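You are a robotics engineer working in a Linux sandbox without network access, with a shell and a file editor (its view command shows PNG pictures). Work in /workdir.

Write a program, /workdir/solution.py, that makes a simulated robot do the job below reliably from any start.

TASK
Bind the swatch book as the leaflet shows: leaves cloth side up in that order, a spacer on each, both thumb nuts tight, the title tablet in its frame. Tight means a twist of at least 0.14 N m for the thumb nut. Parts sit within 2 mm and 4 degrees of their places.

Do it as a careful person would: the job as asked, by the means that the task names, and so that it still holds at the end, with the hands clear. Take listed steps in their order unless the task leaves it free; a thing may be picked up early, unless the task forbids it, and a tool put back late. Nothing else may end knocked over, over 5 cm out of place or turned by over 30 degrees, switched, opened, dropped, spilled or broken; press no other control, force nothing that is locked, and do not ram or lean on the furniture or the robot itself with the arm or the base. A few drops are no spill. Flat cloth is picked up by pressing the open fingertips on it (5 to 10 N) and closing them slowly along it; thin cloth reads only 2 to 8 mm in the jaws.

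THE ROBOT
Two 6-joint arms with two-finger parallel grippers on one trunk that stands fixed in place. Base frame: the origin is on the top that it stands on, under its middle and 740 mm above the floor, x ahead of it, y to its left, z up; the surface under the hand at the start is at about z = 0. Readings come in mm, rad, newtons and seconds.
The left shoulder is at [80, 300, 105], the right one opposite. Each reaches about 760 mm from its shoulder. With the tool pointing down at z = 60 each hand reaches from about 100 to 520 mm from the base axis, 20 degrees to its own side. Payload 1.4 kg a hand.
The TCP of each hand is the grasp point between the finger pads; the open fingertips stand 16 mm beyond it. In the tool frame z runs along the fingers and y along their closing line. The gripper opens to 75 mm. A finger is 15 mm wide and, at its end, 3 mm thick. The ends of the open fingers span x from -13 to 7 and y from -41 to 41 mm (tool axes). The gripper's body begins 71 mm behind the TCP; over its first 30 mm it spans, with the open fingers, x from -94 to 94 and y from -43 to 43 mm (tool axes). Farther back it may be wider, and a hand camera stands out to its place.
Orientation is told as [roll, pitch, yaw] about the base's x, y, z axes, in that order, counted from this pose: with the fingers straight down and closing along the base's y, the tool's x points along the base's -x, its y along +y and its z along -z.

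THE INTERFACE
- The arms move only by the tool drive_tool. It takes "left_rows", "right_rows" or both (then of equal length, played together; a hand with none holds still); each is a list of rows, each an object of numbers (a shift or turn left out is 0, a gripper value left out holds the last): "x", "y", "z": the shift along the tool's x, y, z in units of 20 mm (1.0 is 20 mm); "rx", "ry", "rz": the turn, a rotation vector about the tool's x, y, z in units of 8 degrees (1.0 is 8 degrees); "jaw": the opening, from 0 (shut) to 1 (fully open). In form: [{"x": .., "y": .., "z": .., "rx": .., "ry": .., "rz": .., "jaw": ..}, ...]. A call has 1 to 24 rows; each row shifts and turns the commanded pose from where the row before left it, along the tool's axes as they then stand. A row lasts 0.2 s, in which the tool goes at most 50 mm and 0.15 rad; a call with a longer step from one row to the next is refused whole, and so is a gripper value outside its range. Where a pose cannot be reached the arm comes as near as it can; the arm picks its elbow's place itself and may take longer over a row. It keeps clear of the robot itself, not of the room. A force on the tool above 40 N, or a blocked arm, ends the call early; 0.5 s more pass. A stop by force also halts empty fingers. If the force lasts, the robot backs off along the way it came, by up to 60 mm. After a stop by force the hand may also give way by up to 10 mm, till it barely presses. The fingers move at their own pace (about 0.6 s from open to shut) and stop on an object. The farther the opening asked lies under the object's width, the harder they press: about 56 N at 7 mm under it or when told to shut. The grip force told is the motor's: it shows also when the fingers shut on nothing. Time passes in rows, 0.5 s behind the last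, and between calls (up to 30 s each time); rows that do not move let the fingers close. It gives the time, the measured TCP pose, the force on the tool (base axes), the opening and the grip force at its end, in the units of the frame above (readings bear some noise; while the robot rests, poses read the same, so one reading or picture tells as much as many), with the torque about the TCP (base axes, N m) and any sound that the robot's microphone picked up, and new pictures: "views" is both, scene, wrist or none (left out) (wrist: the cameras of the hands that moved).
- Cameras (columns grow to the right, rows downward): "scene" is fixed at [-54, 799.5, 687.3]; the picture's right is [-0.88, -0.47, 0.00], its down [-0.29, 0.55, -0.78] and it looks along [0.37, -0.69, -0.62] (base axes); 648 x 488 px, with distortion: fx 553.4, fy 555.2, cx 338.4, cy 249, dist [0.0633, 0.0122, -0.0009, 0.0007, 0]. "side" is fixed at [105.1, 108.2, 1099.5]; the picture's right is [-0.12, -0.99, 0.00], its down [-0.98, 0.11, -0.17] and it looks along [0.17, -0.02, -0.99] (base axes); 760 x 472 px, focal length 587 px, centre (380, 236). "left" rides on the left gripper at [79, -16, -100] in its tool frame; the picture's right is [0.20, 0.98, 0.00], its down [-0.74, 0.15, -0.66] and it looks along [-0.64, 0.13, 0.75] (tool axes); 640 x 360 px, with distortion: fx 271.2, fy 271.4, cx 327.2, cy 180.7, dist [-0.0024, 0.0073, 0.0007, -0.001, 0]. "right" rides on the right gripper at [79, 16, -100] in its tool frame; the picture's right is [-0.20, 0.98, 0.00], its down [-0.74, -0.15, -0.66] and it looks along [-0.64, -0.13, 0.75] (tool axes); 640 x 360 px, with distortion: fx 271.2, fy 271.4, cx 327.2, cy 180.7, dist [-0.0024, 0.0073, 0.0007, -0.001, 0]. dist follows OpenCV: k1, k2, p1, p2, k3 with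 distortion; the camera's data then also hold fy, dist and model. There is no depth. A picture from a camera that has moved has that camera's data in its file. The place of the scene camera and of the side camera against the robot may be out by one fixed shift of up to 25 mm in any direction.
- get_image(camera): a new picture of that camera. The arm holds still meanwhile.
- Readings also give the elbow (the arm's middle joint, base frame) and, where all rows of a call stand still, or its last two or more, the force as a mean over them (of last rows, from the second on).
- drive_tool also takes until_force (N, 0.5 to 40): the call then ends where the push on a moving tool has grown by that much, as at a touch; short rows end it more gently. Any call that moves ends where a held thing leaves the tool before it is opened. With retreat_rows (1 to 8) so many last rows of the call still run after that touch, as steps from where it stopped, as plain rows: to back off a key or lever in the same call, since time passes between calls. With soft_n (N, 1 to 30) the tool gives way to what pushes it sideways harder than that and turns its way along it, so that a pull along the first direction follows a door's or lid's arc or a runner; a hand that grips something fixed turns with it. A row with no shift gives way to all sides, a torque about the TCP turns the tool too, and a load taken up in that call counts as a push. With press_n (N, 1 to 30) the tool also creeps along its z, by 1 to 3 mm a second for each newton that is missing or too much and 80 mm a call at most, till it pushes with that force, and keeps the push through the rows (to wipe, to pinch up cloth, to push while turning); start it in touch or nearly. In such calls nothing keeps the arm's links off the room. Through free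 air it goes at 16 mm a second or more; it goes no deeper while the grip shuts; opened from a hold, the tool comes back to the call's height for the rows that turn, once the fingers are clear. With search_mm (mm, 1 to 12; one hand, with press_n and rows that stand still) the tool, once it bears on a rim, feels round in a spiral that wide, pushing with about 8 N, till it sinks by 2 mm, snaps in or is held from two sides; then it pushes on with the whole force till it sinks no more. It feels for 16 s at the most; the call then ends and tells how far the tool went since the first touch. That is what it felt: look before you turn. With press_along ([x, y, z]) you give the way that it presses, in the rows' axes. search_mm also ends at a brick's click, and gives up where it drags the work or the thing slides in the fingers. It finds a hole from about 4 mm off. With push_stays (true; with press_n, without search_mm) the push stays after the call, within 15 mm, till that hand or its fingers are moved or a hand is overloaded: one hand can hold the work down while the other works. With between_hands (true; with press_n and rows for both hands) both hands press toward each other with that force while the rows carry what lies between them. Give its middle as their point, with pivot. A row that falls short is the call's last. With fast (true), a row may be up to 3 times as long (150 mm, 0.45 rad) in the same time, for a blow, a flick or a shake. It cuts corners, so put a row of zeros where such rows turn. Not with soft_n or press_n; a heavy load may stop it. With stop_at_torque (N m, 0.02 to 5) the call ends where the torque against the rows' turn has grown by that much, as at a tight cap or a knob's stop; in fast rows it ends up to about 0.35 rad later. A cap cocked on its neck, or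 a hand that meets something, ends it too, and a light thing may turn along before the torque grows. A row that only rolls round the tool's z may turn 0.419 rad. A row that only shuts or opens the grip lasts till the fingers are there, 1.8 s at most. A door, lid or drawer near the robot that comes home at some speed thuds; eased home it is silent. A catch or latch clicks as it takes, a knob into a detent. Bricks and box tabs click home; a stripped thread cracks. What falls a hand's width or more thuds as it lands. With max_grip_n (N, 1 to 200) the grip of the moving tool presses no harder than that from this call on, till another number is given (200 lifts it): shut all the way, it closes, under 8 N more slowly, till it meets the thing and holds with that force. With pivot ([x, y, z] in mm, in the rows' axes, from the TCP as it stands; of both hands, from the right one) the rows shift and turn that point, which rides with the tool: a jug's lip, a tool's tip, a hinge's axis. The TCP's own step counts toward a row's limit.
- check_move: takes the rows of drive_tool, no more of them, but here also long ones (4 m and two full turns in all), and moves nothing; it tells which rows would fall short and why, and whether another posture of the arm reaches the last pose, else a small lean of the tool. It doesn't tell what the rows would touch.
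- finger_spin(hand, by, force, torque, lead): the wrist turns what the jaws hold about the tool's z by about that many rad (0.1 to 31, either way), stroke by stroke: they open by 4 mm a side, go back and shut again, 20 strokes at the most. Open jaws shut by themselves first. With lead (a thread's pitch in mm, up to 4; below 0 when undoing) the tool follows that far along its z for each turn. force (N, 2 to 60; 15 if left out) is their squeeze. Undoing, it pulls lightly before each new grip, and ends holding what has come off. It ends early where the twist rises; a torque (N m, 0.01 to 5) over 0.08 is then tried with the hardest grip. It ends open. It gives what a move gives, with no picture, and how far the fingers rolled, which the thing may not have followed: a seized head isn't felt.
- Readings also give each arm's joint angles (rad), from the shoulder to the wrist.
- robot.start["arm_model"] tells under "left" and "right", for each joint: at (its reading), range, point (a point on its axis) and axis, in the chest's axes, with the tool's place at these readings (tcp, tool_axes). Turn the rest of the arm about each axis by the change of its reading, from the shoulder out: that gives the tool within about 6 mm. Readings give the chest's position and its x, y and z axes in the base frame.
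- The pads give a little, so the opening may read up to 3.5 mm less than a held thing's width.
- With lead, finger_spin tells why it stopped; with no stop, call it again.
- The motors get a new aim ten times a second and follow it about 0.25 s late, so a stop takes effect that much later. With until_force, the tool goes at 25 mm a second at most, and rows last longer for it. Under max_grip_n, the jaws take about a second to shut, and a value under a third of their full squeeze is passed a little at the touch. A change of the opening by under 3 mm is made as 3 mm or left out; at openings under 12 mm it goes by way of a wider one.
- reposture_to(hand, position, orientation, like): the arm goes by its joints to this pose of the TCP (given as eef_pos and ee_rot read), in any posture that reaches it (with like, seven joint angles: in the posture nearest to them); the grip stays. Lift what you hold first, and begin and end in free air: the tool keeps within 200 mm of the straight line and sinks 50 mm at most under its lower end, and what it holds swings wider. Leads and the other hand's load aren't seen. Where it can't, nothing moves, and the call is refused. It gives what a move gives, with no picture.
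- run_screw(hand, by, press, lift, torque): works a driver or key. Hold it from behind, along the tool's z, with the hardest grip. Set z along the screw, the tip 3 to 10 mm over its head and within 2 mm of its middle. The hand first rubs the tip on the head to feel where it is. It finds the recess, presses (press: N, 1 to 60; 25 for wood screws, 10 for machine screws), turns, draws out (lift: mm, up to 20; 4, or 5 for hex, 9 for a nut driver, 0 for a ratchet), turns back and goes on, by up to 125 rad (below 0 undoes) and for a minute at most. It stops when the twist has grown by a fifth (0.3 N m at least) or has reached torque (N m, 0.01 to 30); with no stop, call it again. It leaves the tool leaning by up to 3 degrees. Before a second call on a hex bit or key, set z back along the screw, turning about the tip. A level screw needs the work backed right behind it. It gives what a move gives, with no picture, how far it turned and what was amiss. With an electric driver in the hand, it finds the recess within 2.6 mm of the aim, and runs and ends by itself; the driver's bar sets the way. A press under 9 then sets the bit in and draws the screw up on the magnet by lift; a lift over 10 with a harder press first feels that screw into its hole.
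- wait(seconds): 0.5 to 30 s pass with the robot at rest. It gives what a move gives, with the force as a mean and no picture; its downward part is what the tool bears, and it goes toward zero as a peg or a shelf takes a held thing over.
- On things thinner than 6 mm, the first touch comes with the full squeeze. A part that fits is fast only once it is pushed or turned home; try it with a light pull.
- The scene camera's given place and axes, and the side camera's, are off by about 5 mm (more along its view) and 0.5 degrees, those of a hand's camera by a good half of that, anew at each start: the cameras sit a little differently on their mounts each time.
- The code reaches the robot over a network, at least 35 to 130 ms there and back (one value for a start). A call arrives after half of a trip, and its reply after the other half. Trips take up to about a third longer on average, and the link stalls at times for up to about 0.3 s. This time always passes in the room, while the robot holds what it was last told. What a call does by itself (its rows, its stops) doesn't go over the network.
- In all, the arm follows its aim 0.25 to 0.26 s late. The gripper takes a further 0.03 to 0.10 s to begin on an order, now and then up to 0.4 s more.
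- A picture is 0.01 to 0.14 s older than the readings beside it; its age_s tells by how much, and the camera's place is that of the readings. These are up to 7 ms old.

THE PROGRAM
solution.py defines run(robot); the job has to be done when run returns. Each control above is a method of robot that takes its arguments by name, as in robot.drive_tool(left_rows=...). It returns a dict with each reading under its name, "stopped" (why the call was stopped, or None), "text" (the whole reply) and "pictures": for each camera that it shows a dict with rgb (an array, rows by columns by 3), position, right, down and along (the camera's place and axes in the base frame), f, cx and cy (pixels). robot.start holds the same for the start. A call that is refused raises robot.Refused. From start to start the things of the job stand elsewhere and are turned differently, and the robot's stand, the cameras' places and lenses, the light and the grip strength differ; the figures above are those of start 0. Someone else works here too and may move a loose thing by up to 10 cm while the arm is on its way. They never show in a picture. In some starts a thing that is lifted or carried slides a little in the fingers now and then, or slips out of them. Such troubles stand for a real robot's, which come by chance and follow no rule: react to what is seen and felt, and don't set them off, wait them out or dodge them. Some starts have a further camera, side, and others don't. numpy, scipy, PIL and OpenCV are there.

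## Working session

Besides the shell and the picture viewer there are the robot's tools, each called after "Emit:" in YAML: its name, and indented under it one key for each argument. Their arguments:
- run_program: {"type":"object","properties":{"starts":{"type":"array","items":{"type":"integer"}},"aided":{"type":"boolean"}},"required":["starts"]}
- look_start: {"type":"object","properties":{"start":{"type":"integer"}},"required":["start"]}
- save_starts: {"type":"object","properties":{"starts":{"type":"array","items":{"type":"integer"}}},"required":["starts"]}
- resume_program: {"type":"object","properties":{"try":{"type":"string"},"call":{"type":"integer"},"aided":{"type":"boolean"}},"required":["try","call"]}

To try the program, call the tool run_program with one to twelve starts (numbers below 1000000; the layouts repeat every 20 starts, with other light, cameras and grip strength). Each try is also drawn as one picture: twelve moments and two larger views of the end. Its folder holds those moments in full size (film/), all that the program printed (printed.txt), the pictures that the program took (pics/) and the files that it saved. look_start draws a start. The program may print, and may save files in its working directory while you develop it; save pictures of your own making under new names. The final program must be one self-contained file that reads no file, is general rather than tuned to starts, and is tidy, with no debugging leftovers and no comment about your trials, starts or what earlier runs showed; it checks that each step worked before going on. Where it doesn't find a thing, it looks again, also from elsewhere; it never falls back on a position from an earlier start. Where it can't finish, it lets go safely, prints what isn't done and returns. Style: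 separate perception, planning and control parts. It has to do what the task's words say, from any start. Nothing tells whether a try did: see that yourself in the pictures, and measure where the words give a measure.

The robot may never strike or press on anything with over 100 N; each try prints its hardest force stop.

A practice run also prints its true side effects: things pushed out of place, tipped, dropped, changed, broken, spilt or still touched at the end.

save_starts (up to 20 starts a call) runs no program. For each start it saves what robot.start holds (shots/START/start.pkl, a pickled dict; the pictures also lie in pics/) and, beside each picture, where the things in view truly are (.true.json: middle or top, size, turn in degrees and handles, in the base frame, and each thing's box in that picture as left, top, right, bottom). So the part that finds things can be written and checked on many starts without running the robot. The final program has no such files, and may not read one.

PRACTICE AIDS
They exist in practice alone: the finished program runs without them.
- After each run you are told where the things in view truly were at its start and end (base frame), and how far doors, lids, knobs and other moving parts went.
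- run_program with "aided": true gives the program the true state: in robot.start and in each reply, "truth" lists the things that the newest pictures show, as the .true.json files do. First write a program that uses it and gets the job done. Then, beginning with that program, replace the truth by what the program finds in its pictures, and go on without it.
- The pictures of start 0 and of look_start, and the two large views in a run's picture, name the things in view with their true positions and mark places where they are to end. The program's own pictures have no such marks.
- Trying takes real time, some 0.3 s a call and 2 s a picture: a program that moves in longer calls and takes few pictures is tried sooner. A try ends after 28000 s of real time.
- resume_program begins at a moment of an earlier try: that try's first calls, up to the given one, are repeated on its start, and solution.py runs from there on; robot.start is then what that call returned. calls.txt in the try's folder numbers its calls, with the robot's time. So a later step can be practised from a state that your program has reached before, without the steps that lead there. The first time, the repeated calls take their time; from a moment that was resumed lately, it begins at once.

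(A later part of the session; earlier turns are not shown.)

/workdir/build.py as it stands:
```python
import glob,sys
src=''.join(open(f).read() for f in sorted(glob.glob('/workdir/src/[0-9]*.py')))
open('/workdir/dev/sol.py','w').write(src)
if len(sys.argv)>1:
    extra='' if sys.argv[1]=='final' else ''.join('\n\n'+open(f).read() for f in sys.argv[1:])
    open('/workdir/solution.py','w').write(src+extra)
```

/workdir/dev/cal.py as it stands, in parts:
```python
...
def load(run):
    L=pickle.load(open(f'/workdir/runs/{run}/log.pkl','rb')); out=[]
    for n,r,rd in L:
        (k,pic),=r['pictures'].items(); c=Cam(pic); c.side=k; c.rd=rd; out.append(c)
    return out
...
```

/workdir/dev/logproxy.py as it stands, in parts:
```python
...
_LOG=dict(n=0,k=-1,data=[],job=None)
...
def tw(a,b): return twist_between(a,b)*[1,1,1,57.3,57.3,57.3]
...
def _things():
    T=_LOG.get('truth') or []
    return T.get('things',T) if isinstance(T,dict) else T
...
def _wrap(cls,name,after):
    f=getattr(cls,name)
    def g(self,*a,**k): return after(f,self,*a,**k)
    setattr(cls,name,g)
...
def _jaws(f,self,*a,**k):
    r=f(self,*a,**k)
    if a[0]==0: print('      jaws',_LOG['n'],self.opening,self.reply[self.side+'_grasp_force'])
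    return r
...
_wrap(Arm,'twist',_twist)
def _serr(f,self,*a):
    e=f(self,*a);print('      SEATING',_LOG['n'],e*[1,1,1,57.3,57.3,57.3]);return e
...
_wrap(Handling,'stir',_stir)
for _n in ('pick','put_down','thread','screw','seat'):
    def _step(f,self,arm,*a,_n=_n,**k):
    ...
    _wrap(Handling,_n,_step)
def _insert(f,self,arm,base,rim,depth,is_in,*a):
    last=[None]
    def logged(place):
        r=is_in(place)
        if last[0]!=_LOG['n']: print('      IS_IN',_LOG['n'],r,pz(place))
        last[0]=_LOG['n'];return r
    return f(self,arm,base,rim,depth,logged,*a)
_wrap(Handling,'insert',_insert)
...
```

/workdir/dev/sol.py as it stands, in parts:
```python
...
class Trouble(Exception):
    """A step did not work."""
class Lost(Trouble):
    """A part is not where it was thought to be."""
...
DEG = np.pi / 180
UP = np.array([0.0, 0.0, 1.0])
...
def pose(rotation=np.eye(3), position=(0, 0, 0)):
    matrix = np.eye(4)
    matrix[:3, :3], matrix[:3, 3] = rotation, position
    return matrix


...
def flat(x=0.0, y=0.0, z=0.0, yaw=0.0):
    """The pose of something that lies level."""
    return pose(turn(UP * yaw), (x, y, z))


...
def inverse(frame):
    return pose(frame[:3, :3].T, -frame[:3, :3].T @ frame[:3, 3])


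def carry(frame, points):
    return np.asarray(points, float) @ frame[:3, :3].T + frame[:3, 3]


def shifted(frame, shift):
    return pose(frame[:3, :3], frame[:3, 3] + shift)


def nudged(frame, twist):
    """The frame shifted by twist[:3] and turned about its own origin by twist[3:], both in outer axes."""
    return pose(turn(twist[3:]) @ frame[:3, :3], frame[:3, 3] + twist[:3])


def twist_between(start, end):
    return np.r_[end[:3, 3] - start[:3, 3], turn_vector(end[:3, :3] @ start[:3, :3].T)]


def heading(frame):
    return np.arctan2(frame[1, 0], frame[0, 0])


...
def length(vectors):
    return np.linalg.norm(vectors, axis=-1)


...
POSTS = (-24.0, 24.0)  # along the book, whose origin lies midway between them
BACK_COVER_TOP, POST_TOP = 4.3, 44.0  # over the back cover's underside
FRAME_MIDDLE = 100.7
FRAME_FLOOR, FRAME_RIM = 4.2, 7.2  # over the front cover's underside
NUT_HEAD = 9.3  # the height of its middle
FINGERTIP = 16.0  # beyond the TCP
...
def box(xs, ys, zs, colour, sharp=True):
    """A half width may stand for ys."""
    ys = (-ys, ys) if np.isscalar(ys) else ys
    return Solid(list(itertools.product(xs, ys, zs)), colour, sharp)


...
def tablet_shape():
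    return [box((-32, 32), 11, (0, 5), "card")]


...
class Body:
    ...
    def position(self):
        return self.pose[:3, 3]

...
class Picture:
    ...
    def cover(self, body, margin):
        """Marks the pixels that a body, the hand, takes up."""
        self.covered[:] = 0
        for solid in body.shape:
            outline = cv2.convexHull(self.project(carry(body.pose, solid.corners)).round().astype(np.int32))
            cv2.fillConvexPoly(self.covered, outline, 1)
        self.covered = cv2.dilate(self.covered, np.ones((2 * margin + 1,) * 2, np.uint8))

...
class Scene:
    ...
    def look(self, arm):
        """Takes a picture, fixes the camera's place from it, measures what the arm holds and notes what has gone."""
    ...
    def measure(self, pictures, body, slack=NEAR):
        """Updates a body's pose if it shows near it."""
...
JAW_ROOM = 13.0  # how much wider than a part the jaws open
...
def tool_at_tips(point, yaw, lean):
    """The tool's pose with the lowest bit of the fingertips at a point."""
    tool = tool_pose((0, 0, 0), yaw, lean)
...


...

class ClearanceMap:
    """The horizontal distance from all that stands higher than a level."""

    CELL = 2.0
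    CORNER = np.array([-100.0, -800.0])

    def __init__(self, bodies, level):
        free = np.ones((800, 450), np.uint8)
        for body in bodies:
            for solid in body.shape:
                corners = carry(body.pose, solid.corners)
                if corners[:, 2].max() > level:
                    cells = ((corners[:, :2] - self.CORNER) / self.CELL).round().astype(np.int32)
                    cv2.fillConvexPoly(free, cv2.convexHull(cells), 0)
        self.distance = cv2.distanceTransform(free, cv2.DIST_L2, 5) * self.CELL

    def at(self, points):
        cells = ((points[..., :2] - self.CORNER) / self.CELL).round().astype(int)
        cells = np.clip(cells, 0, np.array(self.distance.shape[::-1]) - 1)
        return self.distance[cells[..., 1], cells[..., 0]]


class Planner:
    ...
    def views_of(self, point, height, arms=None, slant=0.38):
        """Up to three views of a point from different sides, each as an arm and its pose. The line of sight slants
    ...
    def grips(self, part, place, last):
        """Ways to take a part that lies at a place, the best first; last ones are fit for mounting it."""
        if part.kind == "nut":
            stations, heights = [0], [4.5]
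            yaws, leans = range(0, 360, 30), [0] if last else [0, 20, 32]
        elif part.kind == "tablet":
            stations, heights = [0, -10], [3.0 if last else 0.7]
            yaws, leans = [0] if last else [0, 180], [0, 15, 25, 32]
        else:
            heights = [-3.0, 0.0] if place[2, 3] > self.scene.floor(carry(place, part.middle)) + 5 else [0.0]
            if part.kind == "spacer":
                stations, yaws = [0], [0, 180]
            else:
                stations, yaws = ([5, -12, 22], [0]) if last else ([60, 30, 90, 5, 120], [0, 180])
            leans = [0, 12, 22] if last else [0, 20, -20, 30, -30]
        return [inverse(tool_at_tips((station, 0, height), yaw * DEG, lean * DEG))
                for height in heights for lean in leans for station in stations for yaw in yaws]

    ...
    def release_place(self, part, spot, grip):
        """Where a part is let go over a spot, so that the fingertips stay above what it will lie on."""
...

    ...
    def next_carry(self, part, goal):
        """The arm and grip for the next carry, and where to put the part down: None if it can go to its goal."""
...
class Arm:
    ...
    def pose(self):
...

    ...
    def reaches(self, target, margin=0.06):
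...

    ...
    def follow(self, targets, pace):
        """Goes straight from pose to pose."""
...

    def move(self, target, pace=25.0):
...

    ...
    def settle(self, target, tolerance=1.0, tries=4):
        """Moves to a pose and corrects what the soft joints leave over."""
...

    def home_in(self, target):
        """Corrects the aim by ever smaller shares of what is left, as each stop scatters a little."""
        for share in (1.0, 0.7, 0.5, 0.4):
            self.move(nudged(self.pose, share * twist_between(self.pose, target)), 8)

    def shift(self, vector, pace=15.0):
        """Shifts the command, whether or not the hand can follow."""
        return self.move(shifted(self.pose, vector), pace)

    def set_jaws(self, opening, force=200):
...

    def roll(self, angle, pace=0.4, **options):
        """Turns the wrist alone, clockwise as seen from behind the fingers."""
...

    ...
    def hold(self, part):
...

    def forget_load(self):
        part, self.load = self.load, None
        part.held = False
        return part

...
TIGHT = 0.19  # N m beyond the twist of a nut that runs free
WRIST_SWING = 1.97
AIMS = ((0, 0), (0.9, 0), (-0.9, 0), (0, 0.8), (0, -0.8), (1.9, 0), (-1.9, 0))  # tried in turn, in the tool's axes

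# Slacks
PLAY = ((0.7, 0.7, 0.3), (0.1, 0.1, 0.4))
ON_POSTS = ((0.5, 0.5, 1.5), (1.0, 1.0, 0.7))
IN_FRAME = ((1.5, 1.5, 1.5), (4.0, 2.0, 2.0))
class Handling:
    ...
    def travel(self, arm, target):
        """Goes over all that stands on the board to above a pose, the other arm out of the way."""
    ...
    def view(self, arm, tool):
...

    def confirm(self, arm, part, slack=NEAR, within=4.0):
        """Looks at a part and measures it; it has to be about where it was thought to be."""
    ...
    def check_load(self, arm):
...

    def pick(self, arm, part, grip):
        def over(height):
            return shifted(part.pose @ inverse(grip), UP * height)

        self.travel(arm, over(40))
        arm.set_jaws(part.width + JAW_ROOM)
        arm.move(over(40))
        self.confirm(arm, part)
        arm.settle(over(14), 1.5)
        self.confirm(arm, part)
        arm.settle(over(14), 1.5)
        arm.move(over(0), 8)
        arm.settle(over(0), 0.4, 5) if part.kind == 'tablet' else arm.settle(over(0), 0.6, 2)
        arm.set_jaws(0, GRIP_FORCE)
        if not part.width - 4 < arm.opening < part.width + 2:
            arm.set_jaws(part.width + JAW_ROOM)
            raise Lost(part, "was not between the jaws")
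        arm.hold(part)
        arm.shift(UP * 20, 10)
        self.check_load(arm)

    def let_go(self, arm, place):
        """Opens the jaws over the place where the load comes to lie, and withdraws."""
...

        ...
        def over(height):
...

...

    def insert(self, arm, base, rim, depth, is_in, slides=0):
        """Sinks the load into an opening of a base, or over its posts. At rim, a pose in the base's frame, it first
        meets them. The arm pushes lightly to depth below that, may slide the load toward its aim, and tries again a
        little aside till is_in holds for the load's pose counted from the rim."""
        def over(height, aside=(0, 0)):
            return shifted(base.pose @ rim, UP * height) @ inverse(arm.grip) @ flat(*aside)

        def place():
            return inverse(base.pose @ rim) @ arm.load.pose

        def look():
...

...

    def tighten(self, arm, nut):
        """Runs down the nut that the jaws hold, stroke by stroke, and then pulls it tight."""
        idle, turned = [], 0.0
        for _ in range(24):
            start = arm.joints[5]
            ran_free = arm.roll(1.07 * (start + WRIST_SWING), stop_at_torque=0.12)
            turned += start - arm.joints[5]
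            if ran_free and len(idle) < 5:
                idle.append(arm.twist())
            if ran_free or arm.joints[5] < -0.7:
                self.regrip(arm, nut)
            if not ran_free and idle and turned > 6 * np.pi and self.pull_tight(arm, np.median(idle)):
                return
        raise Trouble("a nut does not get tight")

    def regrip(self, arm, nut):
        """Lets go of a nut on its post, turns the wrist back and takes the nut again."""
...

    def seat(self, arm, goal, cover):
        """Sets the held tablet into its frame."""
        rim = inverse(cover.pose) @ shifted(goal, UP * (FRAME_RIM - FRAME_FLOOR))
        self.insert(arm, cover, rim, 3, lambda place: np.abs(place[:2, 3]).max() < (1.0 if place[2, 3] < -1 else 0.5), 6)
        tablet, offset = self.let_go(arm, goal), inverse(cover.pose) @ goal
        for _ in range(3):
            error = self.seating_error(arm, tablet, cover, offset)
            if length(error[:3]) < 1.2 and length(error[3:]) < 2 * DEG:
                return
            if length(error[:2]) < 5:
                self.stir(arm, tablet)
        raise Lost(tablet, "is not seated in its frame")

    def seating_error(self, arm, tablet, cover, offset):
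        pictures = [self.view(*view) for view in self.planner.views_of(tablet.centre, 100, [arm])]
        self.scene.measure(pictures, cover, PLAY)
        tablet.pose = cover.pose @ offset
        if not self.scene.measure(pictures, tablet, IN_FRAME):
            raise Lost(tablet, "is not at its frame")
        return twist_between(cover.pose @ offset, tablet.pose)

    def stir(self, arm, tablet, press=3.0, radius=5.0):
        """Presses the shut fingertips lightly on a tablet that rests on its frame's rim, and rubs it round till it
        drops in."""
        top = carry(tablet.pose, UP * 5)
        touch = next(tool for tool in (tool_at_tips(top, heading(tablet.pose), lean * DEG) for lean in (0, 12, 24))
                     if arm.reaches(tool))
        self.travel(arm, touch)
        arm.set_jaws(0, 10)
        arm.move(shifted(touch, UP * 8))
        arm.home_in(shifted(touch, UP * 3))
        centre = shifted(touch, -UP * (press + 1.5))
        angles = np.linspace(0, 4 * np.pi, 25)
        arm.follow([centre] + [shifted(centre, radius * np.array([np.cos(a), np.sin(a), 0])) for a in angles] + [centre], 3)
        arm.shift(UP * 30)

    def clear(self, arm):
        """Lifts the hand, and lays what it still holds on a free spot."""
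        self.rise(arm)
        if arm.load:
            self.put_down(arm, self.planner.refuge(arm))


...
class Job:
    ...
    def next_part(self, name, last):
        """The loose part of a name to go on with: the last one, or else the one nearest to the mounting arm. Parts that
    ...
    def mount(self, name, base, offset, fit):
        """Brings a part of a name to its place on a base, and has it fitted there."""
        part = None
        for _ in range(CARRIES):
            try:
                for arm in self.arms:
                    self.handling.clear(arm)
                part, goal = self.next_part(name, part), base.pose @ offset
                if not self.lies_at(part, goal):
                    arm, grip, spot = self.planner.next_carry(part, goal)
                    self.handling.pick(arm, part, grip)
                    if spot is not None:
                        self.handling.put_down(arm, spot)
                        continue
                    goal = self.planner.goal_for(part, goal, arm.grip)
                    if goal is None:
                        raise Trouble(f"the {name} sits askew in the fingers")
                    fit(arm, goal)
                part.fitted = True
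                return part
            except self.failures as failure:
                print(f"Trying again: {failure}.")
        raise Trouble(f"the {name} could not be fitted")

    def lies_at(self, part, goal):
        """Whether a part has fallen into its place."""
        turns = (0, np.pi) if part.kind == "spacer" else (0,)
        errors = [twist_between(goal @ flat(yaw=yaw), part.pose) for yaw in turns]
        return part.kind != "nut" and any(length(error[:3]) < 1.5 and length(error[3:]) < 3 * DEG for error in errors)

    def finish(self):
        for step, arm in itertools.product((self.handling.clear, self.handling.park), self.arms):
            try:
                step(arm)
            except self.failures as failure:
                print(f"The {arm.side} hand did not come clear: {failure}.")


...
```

```bash
cd /workdir && cp -r src src_ctx7 && python - <<'EOF'
import re
p='src/7_handling.py';s=open(p).read()
s=s.replace("""        arm.settle(over(0), 0.4, 5) if part.kind == 'tablet' else arm.settle(over(0), 0.6, 2)
""","""        arm.settle(over(0), 0.6, 2)
""")
a=s.index("    def insert(self");b=s.index("    def tighten(self")
s=s[:a]+'''    def approach(self, arm, place):
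        """Brings the load to just over a place, and gives a picture from there."""
        self.travel(arm, arm.holding(place))
        self.check_load(arm)
        arm.move(arm.holding(place, 9))
        arm.settle(arm.holding(place, 4), 1.2, 2)
        return self.check_load(arm)

    def insert(self, arm, goal, depth, is_on, slides=0):
        """Sinks the load over the posts' tops above a goal. The arm pushes lightly to a depth below them, may slide
        the load toward its aim, and tries again a little aside till is_on holds for the load's pose counted from there."""
        top = shifted(goal, UP * (self.scene.back_cover.position[2] + POST_TOP - goal[2, 3]))
        self.approach(arm, top)
        for aside in AIMS:
            arm.home_in(arm.holding(top, 2.5) @ flat(*aside))
            stroke = arm.load.position[2] - top[2, 3] + depth
            arm.shift(-UP * stroke, 2.5)
            self.check_load(arm)
            for _ in range(slides):
                if not is_on(inverse(top) @ arm.load.pose):
                    arm.shift(((arm.holding(top) @ flat(*aside))[:3, 3] - arm.pose[:3, 3]) * (1, 1, 0))
            if is_on(inverse(top) @ arm.load.pose):
                return
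            arm.shift(UP * (stroke + 1), 5)
        raise Trouble(f"the {arm.load.name} did not go on")

    def thread(self, arm, goal):
        """Slips the held part over the posts, down to its goal."""
        part, base = arm.load, self.scene.back_cover
        self.insert(arm, goal, 7, lambda place: carry(place, [(x, 0, 0) for x in POSTS])[:, 2].max() < -3)
        arm.move(arm.holding(self.planner.release_place(part, goal, arm.grip), 0.5), 8)
        self.let_go(arm, goal)
        picture = self.confirm(arm, part, ON_POSTS)
        if part.position[2] - goal[2, 3] > 1.8:
            raise Trouble(f"the {part.name} hangs on the posts")
        part.pose = flat(*part.position[:2], goal[2, 3], heading(part.pose))
        self.scene.measure([picture], base, base.slack)

    def screw(self, arm, goal):
        """Sets the held nut on its post and turns it tight."""
        self.insert(arm, goal, 5, lambda place: place[2, 3] < -1.2 and length(place[:2, 3]) < 1.2, 3)
        nut, turn = arm.load, 1.07 * (arm.joints[5] + WRIST_SWING)
        arm.roll(turn, stop_at_torque=0.12)
        self.scene.look(arm)
        if length((nut.position - goal[:3, 3])[:2]) > 2.5:
            arm.roll(-turn - 1)
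            raise Trouble("the nut has not taken its thread")
        arm.forget_load()
        nut.pose, nut.fitted = goal, True
        try:
            self.regrip(arm, nut)
            self.tighten(arm, nut)
        finally:
            arm.set_jaws(nut.width + JAW_ROOM)
            arm.shift(UP * 40)

'''+s[b:]
s=s.replace("turned > 6 * np.pi","turned > 5 * np.pi")
a=s.index("    def seat(self");b=s.index("    def clear(self")
s=s[:a]+'''    def seat(self, arm, goal, cover):
        """Lets the held tablet sink into its frame from just above the rim, and brushes it in if it catches there."""
        offset = inverse(cover.pose) @ goal
        self.scene.measure([self.approach(arm, shifted(goal, UP * (FRAME_RIM - FRAME_FLOOR)))], cover, PLAY)
        arm.home_in(arm.holding(cover.pose @ offset, HOVER))
        self.scene.measure([self.check_load(arm)], cover, PLAY)
        goal = cover.pose @ offset
        arm.home_in(arm.holding(goal, HOVER), 0.3)
        tablet = self.let_go(arm, goal)
        for _ in range(3):
            if self.is_seated(tablet, goal):
                return
            self.brush(goal, 0, TABLET[1])
            self.brush(goal, np.pi / 2, TABLET[0])
        if not self.is_seated(tablet, goal):
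            raise Lost(tablet, "is not seated in its frame")

    def is_seated(self, tablet, goal):
        """Looks from several sides whether the tablet lies in its frame or on the rim."""
        pictures = [self.view(*view) for view in self.planner.views_of(tablet.centre, 100)]
        tablet.pose = goal
        if not self.scene.measure(pictures, tablet, IN_FRAME) or length((tablet.position - goal[:3, 3])[:2]) > 4:
            raise Lost(tablet, "is not at its frame")
        return lies_at(tablet, goal)

    def brush(self, goal, yaw, width):
        """Straddles the tablet with the fingertips just over its seated top, and strokes to and fro. That pushes an
        edge off the rim, and passes over a tablet that has dropped in."""
        arm, tool = self.planner.straddle(goal, yaw)
        self.travel(arm, tool)
        arm.set_jaws(width + 2 * BRUSH_ROOM)
        for height in (30, 8):
            arm.settle(shifted(tool, UP * height), 1.0, 3)
            self.scene.look(arm)
        arm.home_in(shifted(tool, UP * 8))
        start = shifted(arm.pose, -UP * 8)
        arm.follow([start] + [start @ flat(y=side * (BRUSH_ROOM + beyond)) for beyond in (2, 0.5) for side in (1, -1)] + [start], 2.5)
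        arm.shift(UP * 30)

'''+s[b:]
s=s.replace('''WRIST_SWING = 1.97
''','''WRIST_SWING = 1.97
HOVER = 5.2  # the tablet is let go this high over the frame's floor
BRUSH_ROOM = 5.5  # between each finger and the tablet
''')
s=s.replace('''        def over(height):
            return shifted(self.planner.release_place(arm.load, spot, arm.grip), UP * height) @ inverse(arm.grip)
''','''        def over(height):
            return arm.holding(self.planner.release_place(arm.load, spot, arm.grip), height)
''')
open(p,'w').write(s)

p='src/6_arm.py';s=open(p).read()
a=s.index("    def home_in(");b=s.index("    def shift(")
s=s[:a]+'''    def home_in(self, target, tolerance=np.inf):
        """Corrects the aim by ever smaller shares of what is left, as each stop scatters a little, and goes on till
        one of them falls within a level tolerance."""
        for count, share in enumerate([1.0, 0.7, 0.5] + [0.4] * 20):
            error = twist_between(self.pose, target)
            if count > 3 and length(error[:2]) < tolerance:
                break
            self.move(nudged(self.pose, share * error), 8)

'''+s[b:]
s=s.replace('''    def forget_load(self):''','''    def holding(self, place, height=0.0):
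        """The pose at which the tool holds its load at a height over a place."""
        return shifted(place, UP * height) @ inverse(self.grip)

    def forget_load(self):''')
open(p,'w').write(s)

p='src/5_planner.py';s=open(p).read()
s=s.replace("stations, heights = [0, -10], [3.0 if last else 0.7]","stations, heights = [0, -10], [1.0, 3.0]")
s=s.replace('''class ClearanceMap:''','''def lies_at(part, goal):
    """Whether a flat part lies in its place."""
    turns = (0, np.pi) if part.kind == "spacer" else (0,)
    errors = [twist_between(goal @ flat(yaw=yaw), part.pose) for yaw in turns]
    return any(length(error[:2]) < 1.5 and abs(error[2]) < 1.2 and length(error[3:5]) < 2 * DEG and abs(error[5]) < 3 * DEG
               for error in errors)


class ClearanceMap:''')
s+='''
    def straddle(self, place, yaw):
        """An arm and its pose with the fingertips just over the tablet at a place, turned by a yaw against it."""
        for lean in (0, 12, 24):
            for arm in sorted(self.arms, key=lambda other: length(place[:3, 3] - other.foot)):
                for turn in (yaw, yaw + np.pi):
                    tool = place @ tool_at_tips(UP * (TABLET[2] + 1), turn, lean * DEG)
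                    if arm.reaches(tool, 0.15) and arm.reaches(shifted(tool, UP * 30)):
                        return arm, tool
        raise Trouble("the frame is out of reach")
'''
open(p,'w').write(s)

p='src/1_shapes.py';s=open(p).read()
s=s.replace('''NUT_HEAD =''','''TABLET = (64.0, 22.0, 5.0)  # its length, width and height
NUT_HEAD =''')
s=s.replace('''[box((-32, 32), 11, (0, 5), "card")]''','''[box((-TABLET[0] / 2, TABLET[0] / 2), TABLET[1] / 2, (0, TABLET[2]), "card")]''')
open(p,'w').write(s)

p='src/8_job.py';s=open(p).read()
a=s.index("    def lies_at(");b=s.index("    def finish(")
s=s[:a]+s[b:]
s=s.replace("if not self.lies_at(part, goal):",'if part.kind == "nut" or not lies_at(part, goal):')
s=s.replace('''            except self.failures as failure:
                print(f"Trying again''','''            except self.failures as failure:
                if part and part.fitted:
                    raise
                print(f"Trying again''')
open(p,'w').write(s)

p='dev/logproxy.py';s=open(p).read()
a=s.index("def _serr(");b=s.index("for _n in ('pick'")
s=s[:a]+'''def _serr(f,self,tablet,goal):
    r=f(self,tablet,goal);print('      SEATED',_LOG['n'],r,tw(goal,tablet.pose),[(t['centre'],t['yaw'],t['tilt']) for t in _things() if 'tablet' in t['name'] or 'front' in t['name']]);return r
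_wrap(Handling,'is_seated',_serr)
def _stir(f,self,*a,**k):
    print(_LOG['n'],'== brush',a[1:]);return f(self,*a,**k)
_wrap(Handling,'brush',_stir)
'''+s[b:]
s=s.replace("def _insert(f,self,arm,base,rim,depth,is_in,*a):","def _insert(f,self,arm,goal,depth,is_in,*a):").replace("return f(self,arm,base,rim,depth,logged,*a)","return f(self,arm,goal,depth,logged,*a)")
open(p,'w').write(s)
EOF
cat > dev/e32.py <<'EOF'
STATE='/workdir/runs/022_start5/state_0819.pkl'
def EXPERIMENT(job):
    H,P,sc=job.handling,job.planner,job.scene;arm=job.arms[0];cover=job.pile[-1];offset=flat(FRAME_MIDDLE,0,FRAME_FLOOR)
    tablet=[p for p in sc.parts if p.kind=='tablet'][0]
    def truth(): return [(t['centre'],t['yaw'],t['tilt']) for t in _things() if 'tablet' in t['name']]
    for case in [(1.6,1.6,0),(-1.5,-1.8,3),(-2,0,0),None]:
        print('#### CASE',case)
        try:
            goal=cover.pose@offset
            a,grip,spot=P.next_carry(tablet,goal);H.pick(a,tablet,grip)
            if case is None: H.seat(arm,goal,cover);print('RESULT seat',truth());continue
            sc.measure([H.approach(arm,shifted(goal,UP*3))],cover,PLAY);goal=cover.pose@offset
            arm.home_in(arm.holding(goal@flat(case[0],case[1],0,case[2]*DEG),HOVER),0.4);H.let_go(arm,goal)
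            for k in range(3):
                if H.is_seated(tablet,goal): break
                H.brush(goal,0,22)
                if H.is_seated(tablet,goal): break
                H.brush(goal,np.pi/2,64)
            print('RESULT',k,case,truth())
            # take it out again by its upper part
            tool=goal@tool_at_tips(UP*3.6,0,0);H.travel(arm,tool);arm.set_jaws(35);arm.settle(shifted(tool,UP*8));sc.look(arm);arm.home_in(shifted(tool,UP*4));arm.shift(-UP*5,3)
            arm.set_jaws(0,35);print('opening',arm.opening)
            if arm.opening<18: break
            arm.hold(tablet);arm.shift(UP*20,5);H.check_load(arm);H.clear(arm)
        except Trouble as e:
            print('RESULT trouble',e);H.clear(arm);job.next_part('tablet',None)
    job.finish()
EOF
python build.py dev/logproxy.py dev/e32.py && python -m pyflakes dev/sol.py; python -c "import ast;ast.parse(open('solution.py').read())"; cat src/0_geometry.py | sed -n 1,111p
```

```text
"""Binds the swatch book: leaves and spacers in the leaflet's order, front cover, thumb nuts, title tablet.

Perception fits edge models of the parts to the pictures of the hand cameras; every fit also tells where the
camera truly is, which calibrates the arms. Planning chooses grips, views and hand-over spots. Control moves
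the arms and checks each step. Lengths are in mm and angles in rad; poses are 4 x 4 matrices.
"""
import copy
import functools
import itertools

import cv2
import numpy as np
from scipy.ndimage import binary_closing, binary_dilation, binary_fill_holes, binary_opening, gaussian_filter1d
from scipy.spatial import ConvexHull
from scipy.spatial.transform import Rotation


class Trouble(Exception):
    """A step did not work."""


class Lost(Trouble):
    """A part is not where it was thought to be."""

    def __init__(self, part, why):
        super().__init__(f"the {part.name} {why}")
        part.lose()


# ======================================================================================================
# Geometry
# ======================================================================================================

DEG = np.pi / 180
UP = np.array([0.0, 0.0, 1.0])
FINGERS_DOWN = np.diag([-1.0, 1.0, -1.0])


def pose(rotation=np.eye(3), position=(0, 0, 0)):
    matrix = np.eye(4)
    matrix[:3, :3], matrix[:3, 3] = rotation, position
    return matrix


def turn(vector):
    return cv2.Rodrigues(np.array(vector, float))[0]


def turn_vector(rotation):
    return Rotation.from_matrix(rotation).as_rotvec()


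def flat(x=0.0, y=0.0, z=0.0, yaw=0.0):
    """The pose of something that lies level."""
    return pose(turn(UP * yaw), (x, y, z))


def tool_pose(position, yaw, lean=0.0):
    """Fingers down, the camera looking along yaw; lean swings the fingertips that way."""
    return pose(turn(UP * yaw) @ turn([0, -lean, 0]) @ FINGERS_DOWN, position)


def inverse(frame):
    return pose(frame[:3, :3].T, -frame[:3, :3].T @ frame[:3, 3])


def carry(frame, points):
    return np.asarray(points, float) @ frame[:3, :3].T + frame[:3, 3]


def shifted(frame, shift):
    return pose(frame[:3, :3], frame[:3, 3] + shift)


def nudged(frame, twist):
    """The frame shifted by twist[:3] and turned about its own origin by twist[3:], both in outer axes."""
    return pose(turn(twist[3:]) @ frame[:3, :3], frame[:3, 3] + twist[:3])


def twist_between(start, end):
    return np.r_[end[:3, 3] - start[:3, 3], turn_vector(end[:3, :3] @ start[:3, :3].T)]


def heading(frame):
    return np.arctan2(frame[1, 0], frame[0, 0])


def tool_yaw(tool):
    return np.arctan2(-tool[0, 1], tool[1, 1])


def tilt(frame):
    return np.arccos(np.clip(frame[2, 2], -1, 1))


def wrapped(angle):
    return (angle + np.pi) % (2 * np.pi) - np.pi


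def length(vectors):
    return np.linalg.norm(vectors, axis=-1)


def unit(vectors):
    return vectors / np.maximum(length(vectors), 1e-9)[..., None]


def spread(frame, shifts, degrees):
    """The covariance, in outer axes, of a twist with these deviations along the frame's own axes."""
    axes = np.kron(np.eye(2), frame[:3, :3])
    return axes @ np.diag(np.r_[shifts, np.multiply(degrees, DEG)] ** 2) @ axes.T
python3.13: No module named pyflakes
```

```bash
cd /workdir && python - <<'EOF'
p='src/7_handling.py';s=open(p).read()
s=s.replace('''        arm.follow([start] + [start @ flat(y=side * (BRUSH_ROOM + beyond)) for beyond in (2, 0.5) for side in (1, -1)] + [start], 2.5)
''','''        ends = [0] + [side * (BRUSH_ROOM + beyond) for beyond in (1.8, 0.4) for side in (1, -1)] + [0]
        arm.follow([start @ flat(y=end) for end in np.repeat(ends, 3)], 3)  # with a rest at each end
''')
open(p,'w').write(s)
EOF
python build.py dev/logproxy.py dev/e32.py
```

```text
(no output)
```

Emit:
resume_program:
  try: "022_start5"
  call: 819
  aided: true

```text
start 5: the program ran to its end; ended at 1606 s after 202 calls; force stops 2, the hardest at 43 N; side effects: sw title is still touched; picture: runs/025_start5/film.png
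truly, at the start (base frame, mm): red swatch leaf middle [410.0, -215.0, 17.0], turned 0.0 degrees; card spacer middle [255.0, 470.0, 16.0], turned -90.0 degrees; yellow swatch leaf middle [410.0, 305.0, 17.0], turned 0.0 degrees; card spacer middle [255.0, 360.0, 16.0], turned -90.0 degrees; green swatch leaf middle [410.0, -305.0, 17.0], turned 0.0 degrees; card spacer middle [255.0, 250.0, 16.0], turned -90.0 degrees; blue swatch leaf middle [410.0, 485.0, 17.0], turned 0.0 degrees; card spacer middle [255.0, -180.0, 16.0], turned -90.0 degrees; purple swatch leaf middle [410.0, 395.0, 17.0], turned 0.0 degrees; card spacer middle [255.0, -290.0, 16.0], turned -90.0 degrees; front cover middle [412.0, -125.0, 18.0], turned 0.0 degrees; title tablet middle [455.0, 170.0, 17.0], turned -90.0 degrees; thumb nut middle [297.0, -57.0, 13.0], turned 152.0 degrees; thumb nut middle [210.0, 134.0, 13.0], turned 125.0 degrees; binding board middle [370.0, 90.0, 7.0], turned -90.0 degrees; back cover middle [330.0, 88.0, 28.0], turned -90.0 degrees
truly, at the end (base frame, mm): red swatch leaf middle [229.0, 52.0, 16.0], turned -91.0 degrees; yellow swatch leaf middle [229.0, 51.0, 22.0], turned -91.0 degrees; green swatch leaf middle [229.0, 51.0, 27.0], turned -91.0 degrees; blue swatch leaf middle [228.0, 51.0, 33.0], turned -92.0 degrees; purple swatch leaf middle [228.0, 51.0, 38.0], turned -92.0 degrees; front cover middle [228.0, 49.0, 44.0], turned -92.0 degrees; title tablet middle [220.0, 9.0, 50.0], turned -90.0 degrees; thumb nut middle [229.0, 84.0, 53.0], turned 20.0 degrees; thumb nut middle [230.0, 132.0, 53.0], turned -53.0 degrees; back cover middle [228.0, 49.0, 31.0], turned -92.0 degrees; binding board middle [297.0, 74.0, 7.0], turned -84.0 degrees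; swatch book leaflet middle [642.0, 90.0, 133.0], turned -90.0 degrees
Traceback (most recent call last):
Traceback (most recent call last):
END 1021 t 1606.1 cpu 49
```

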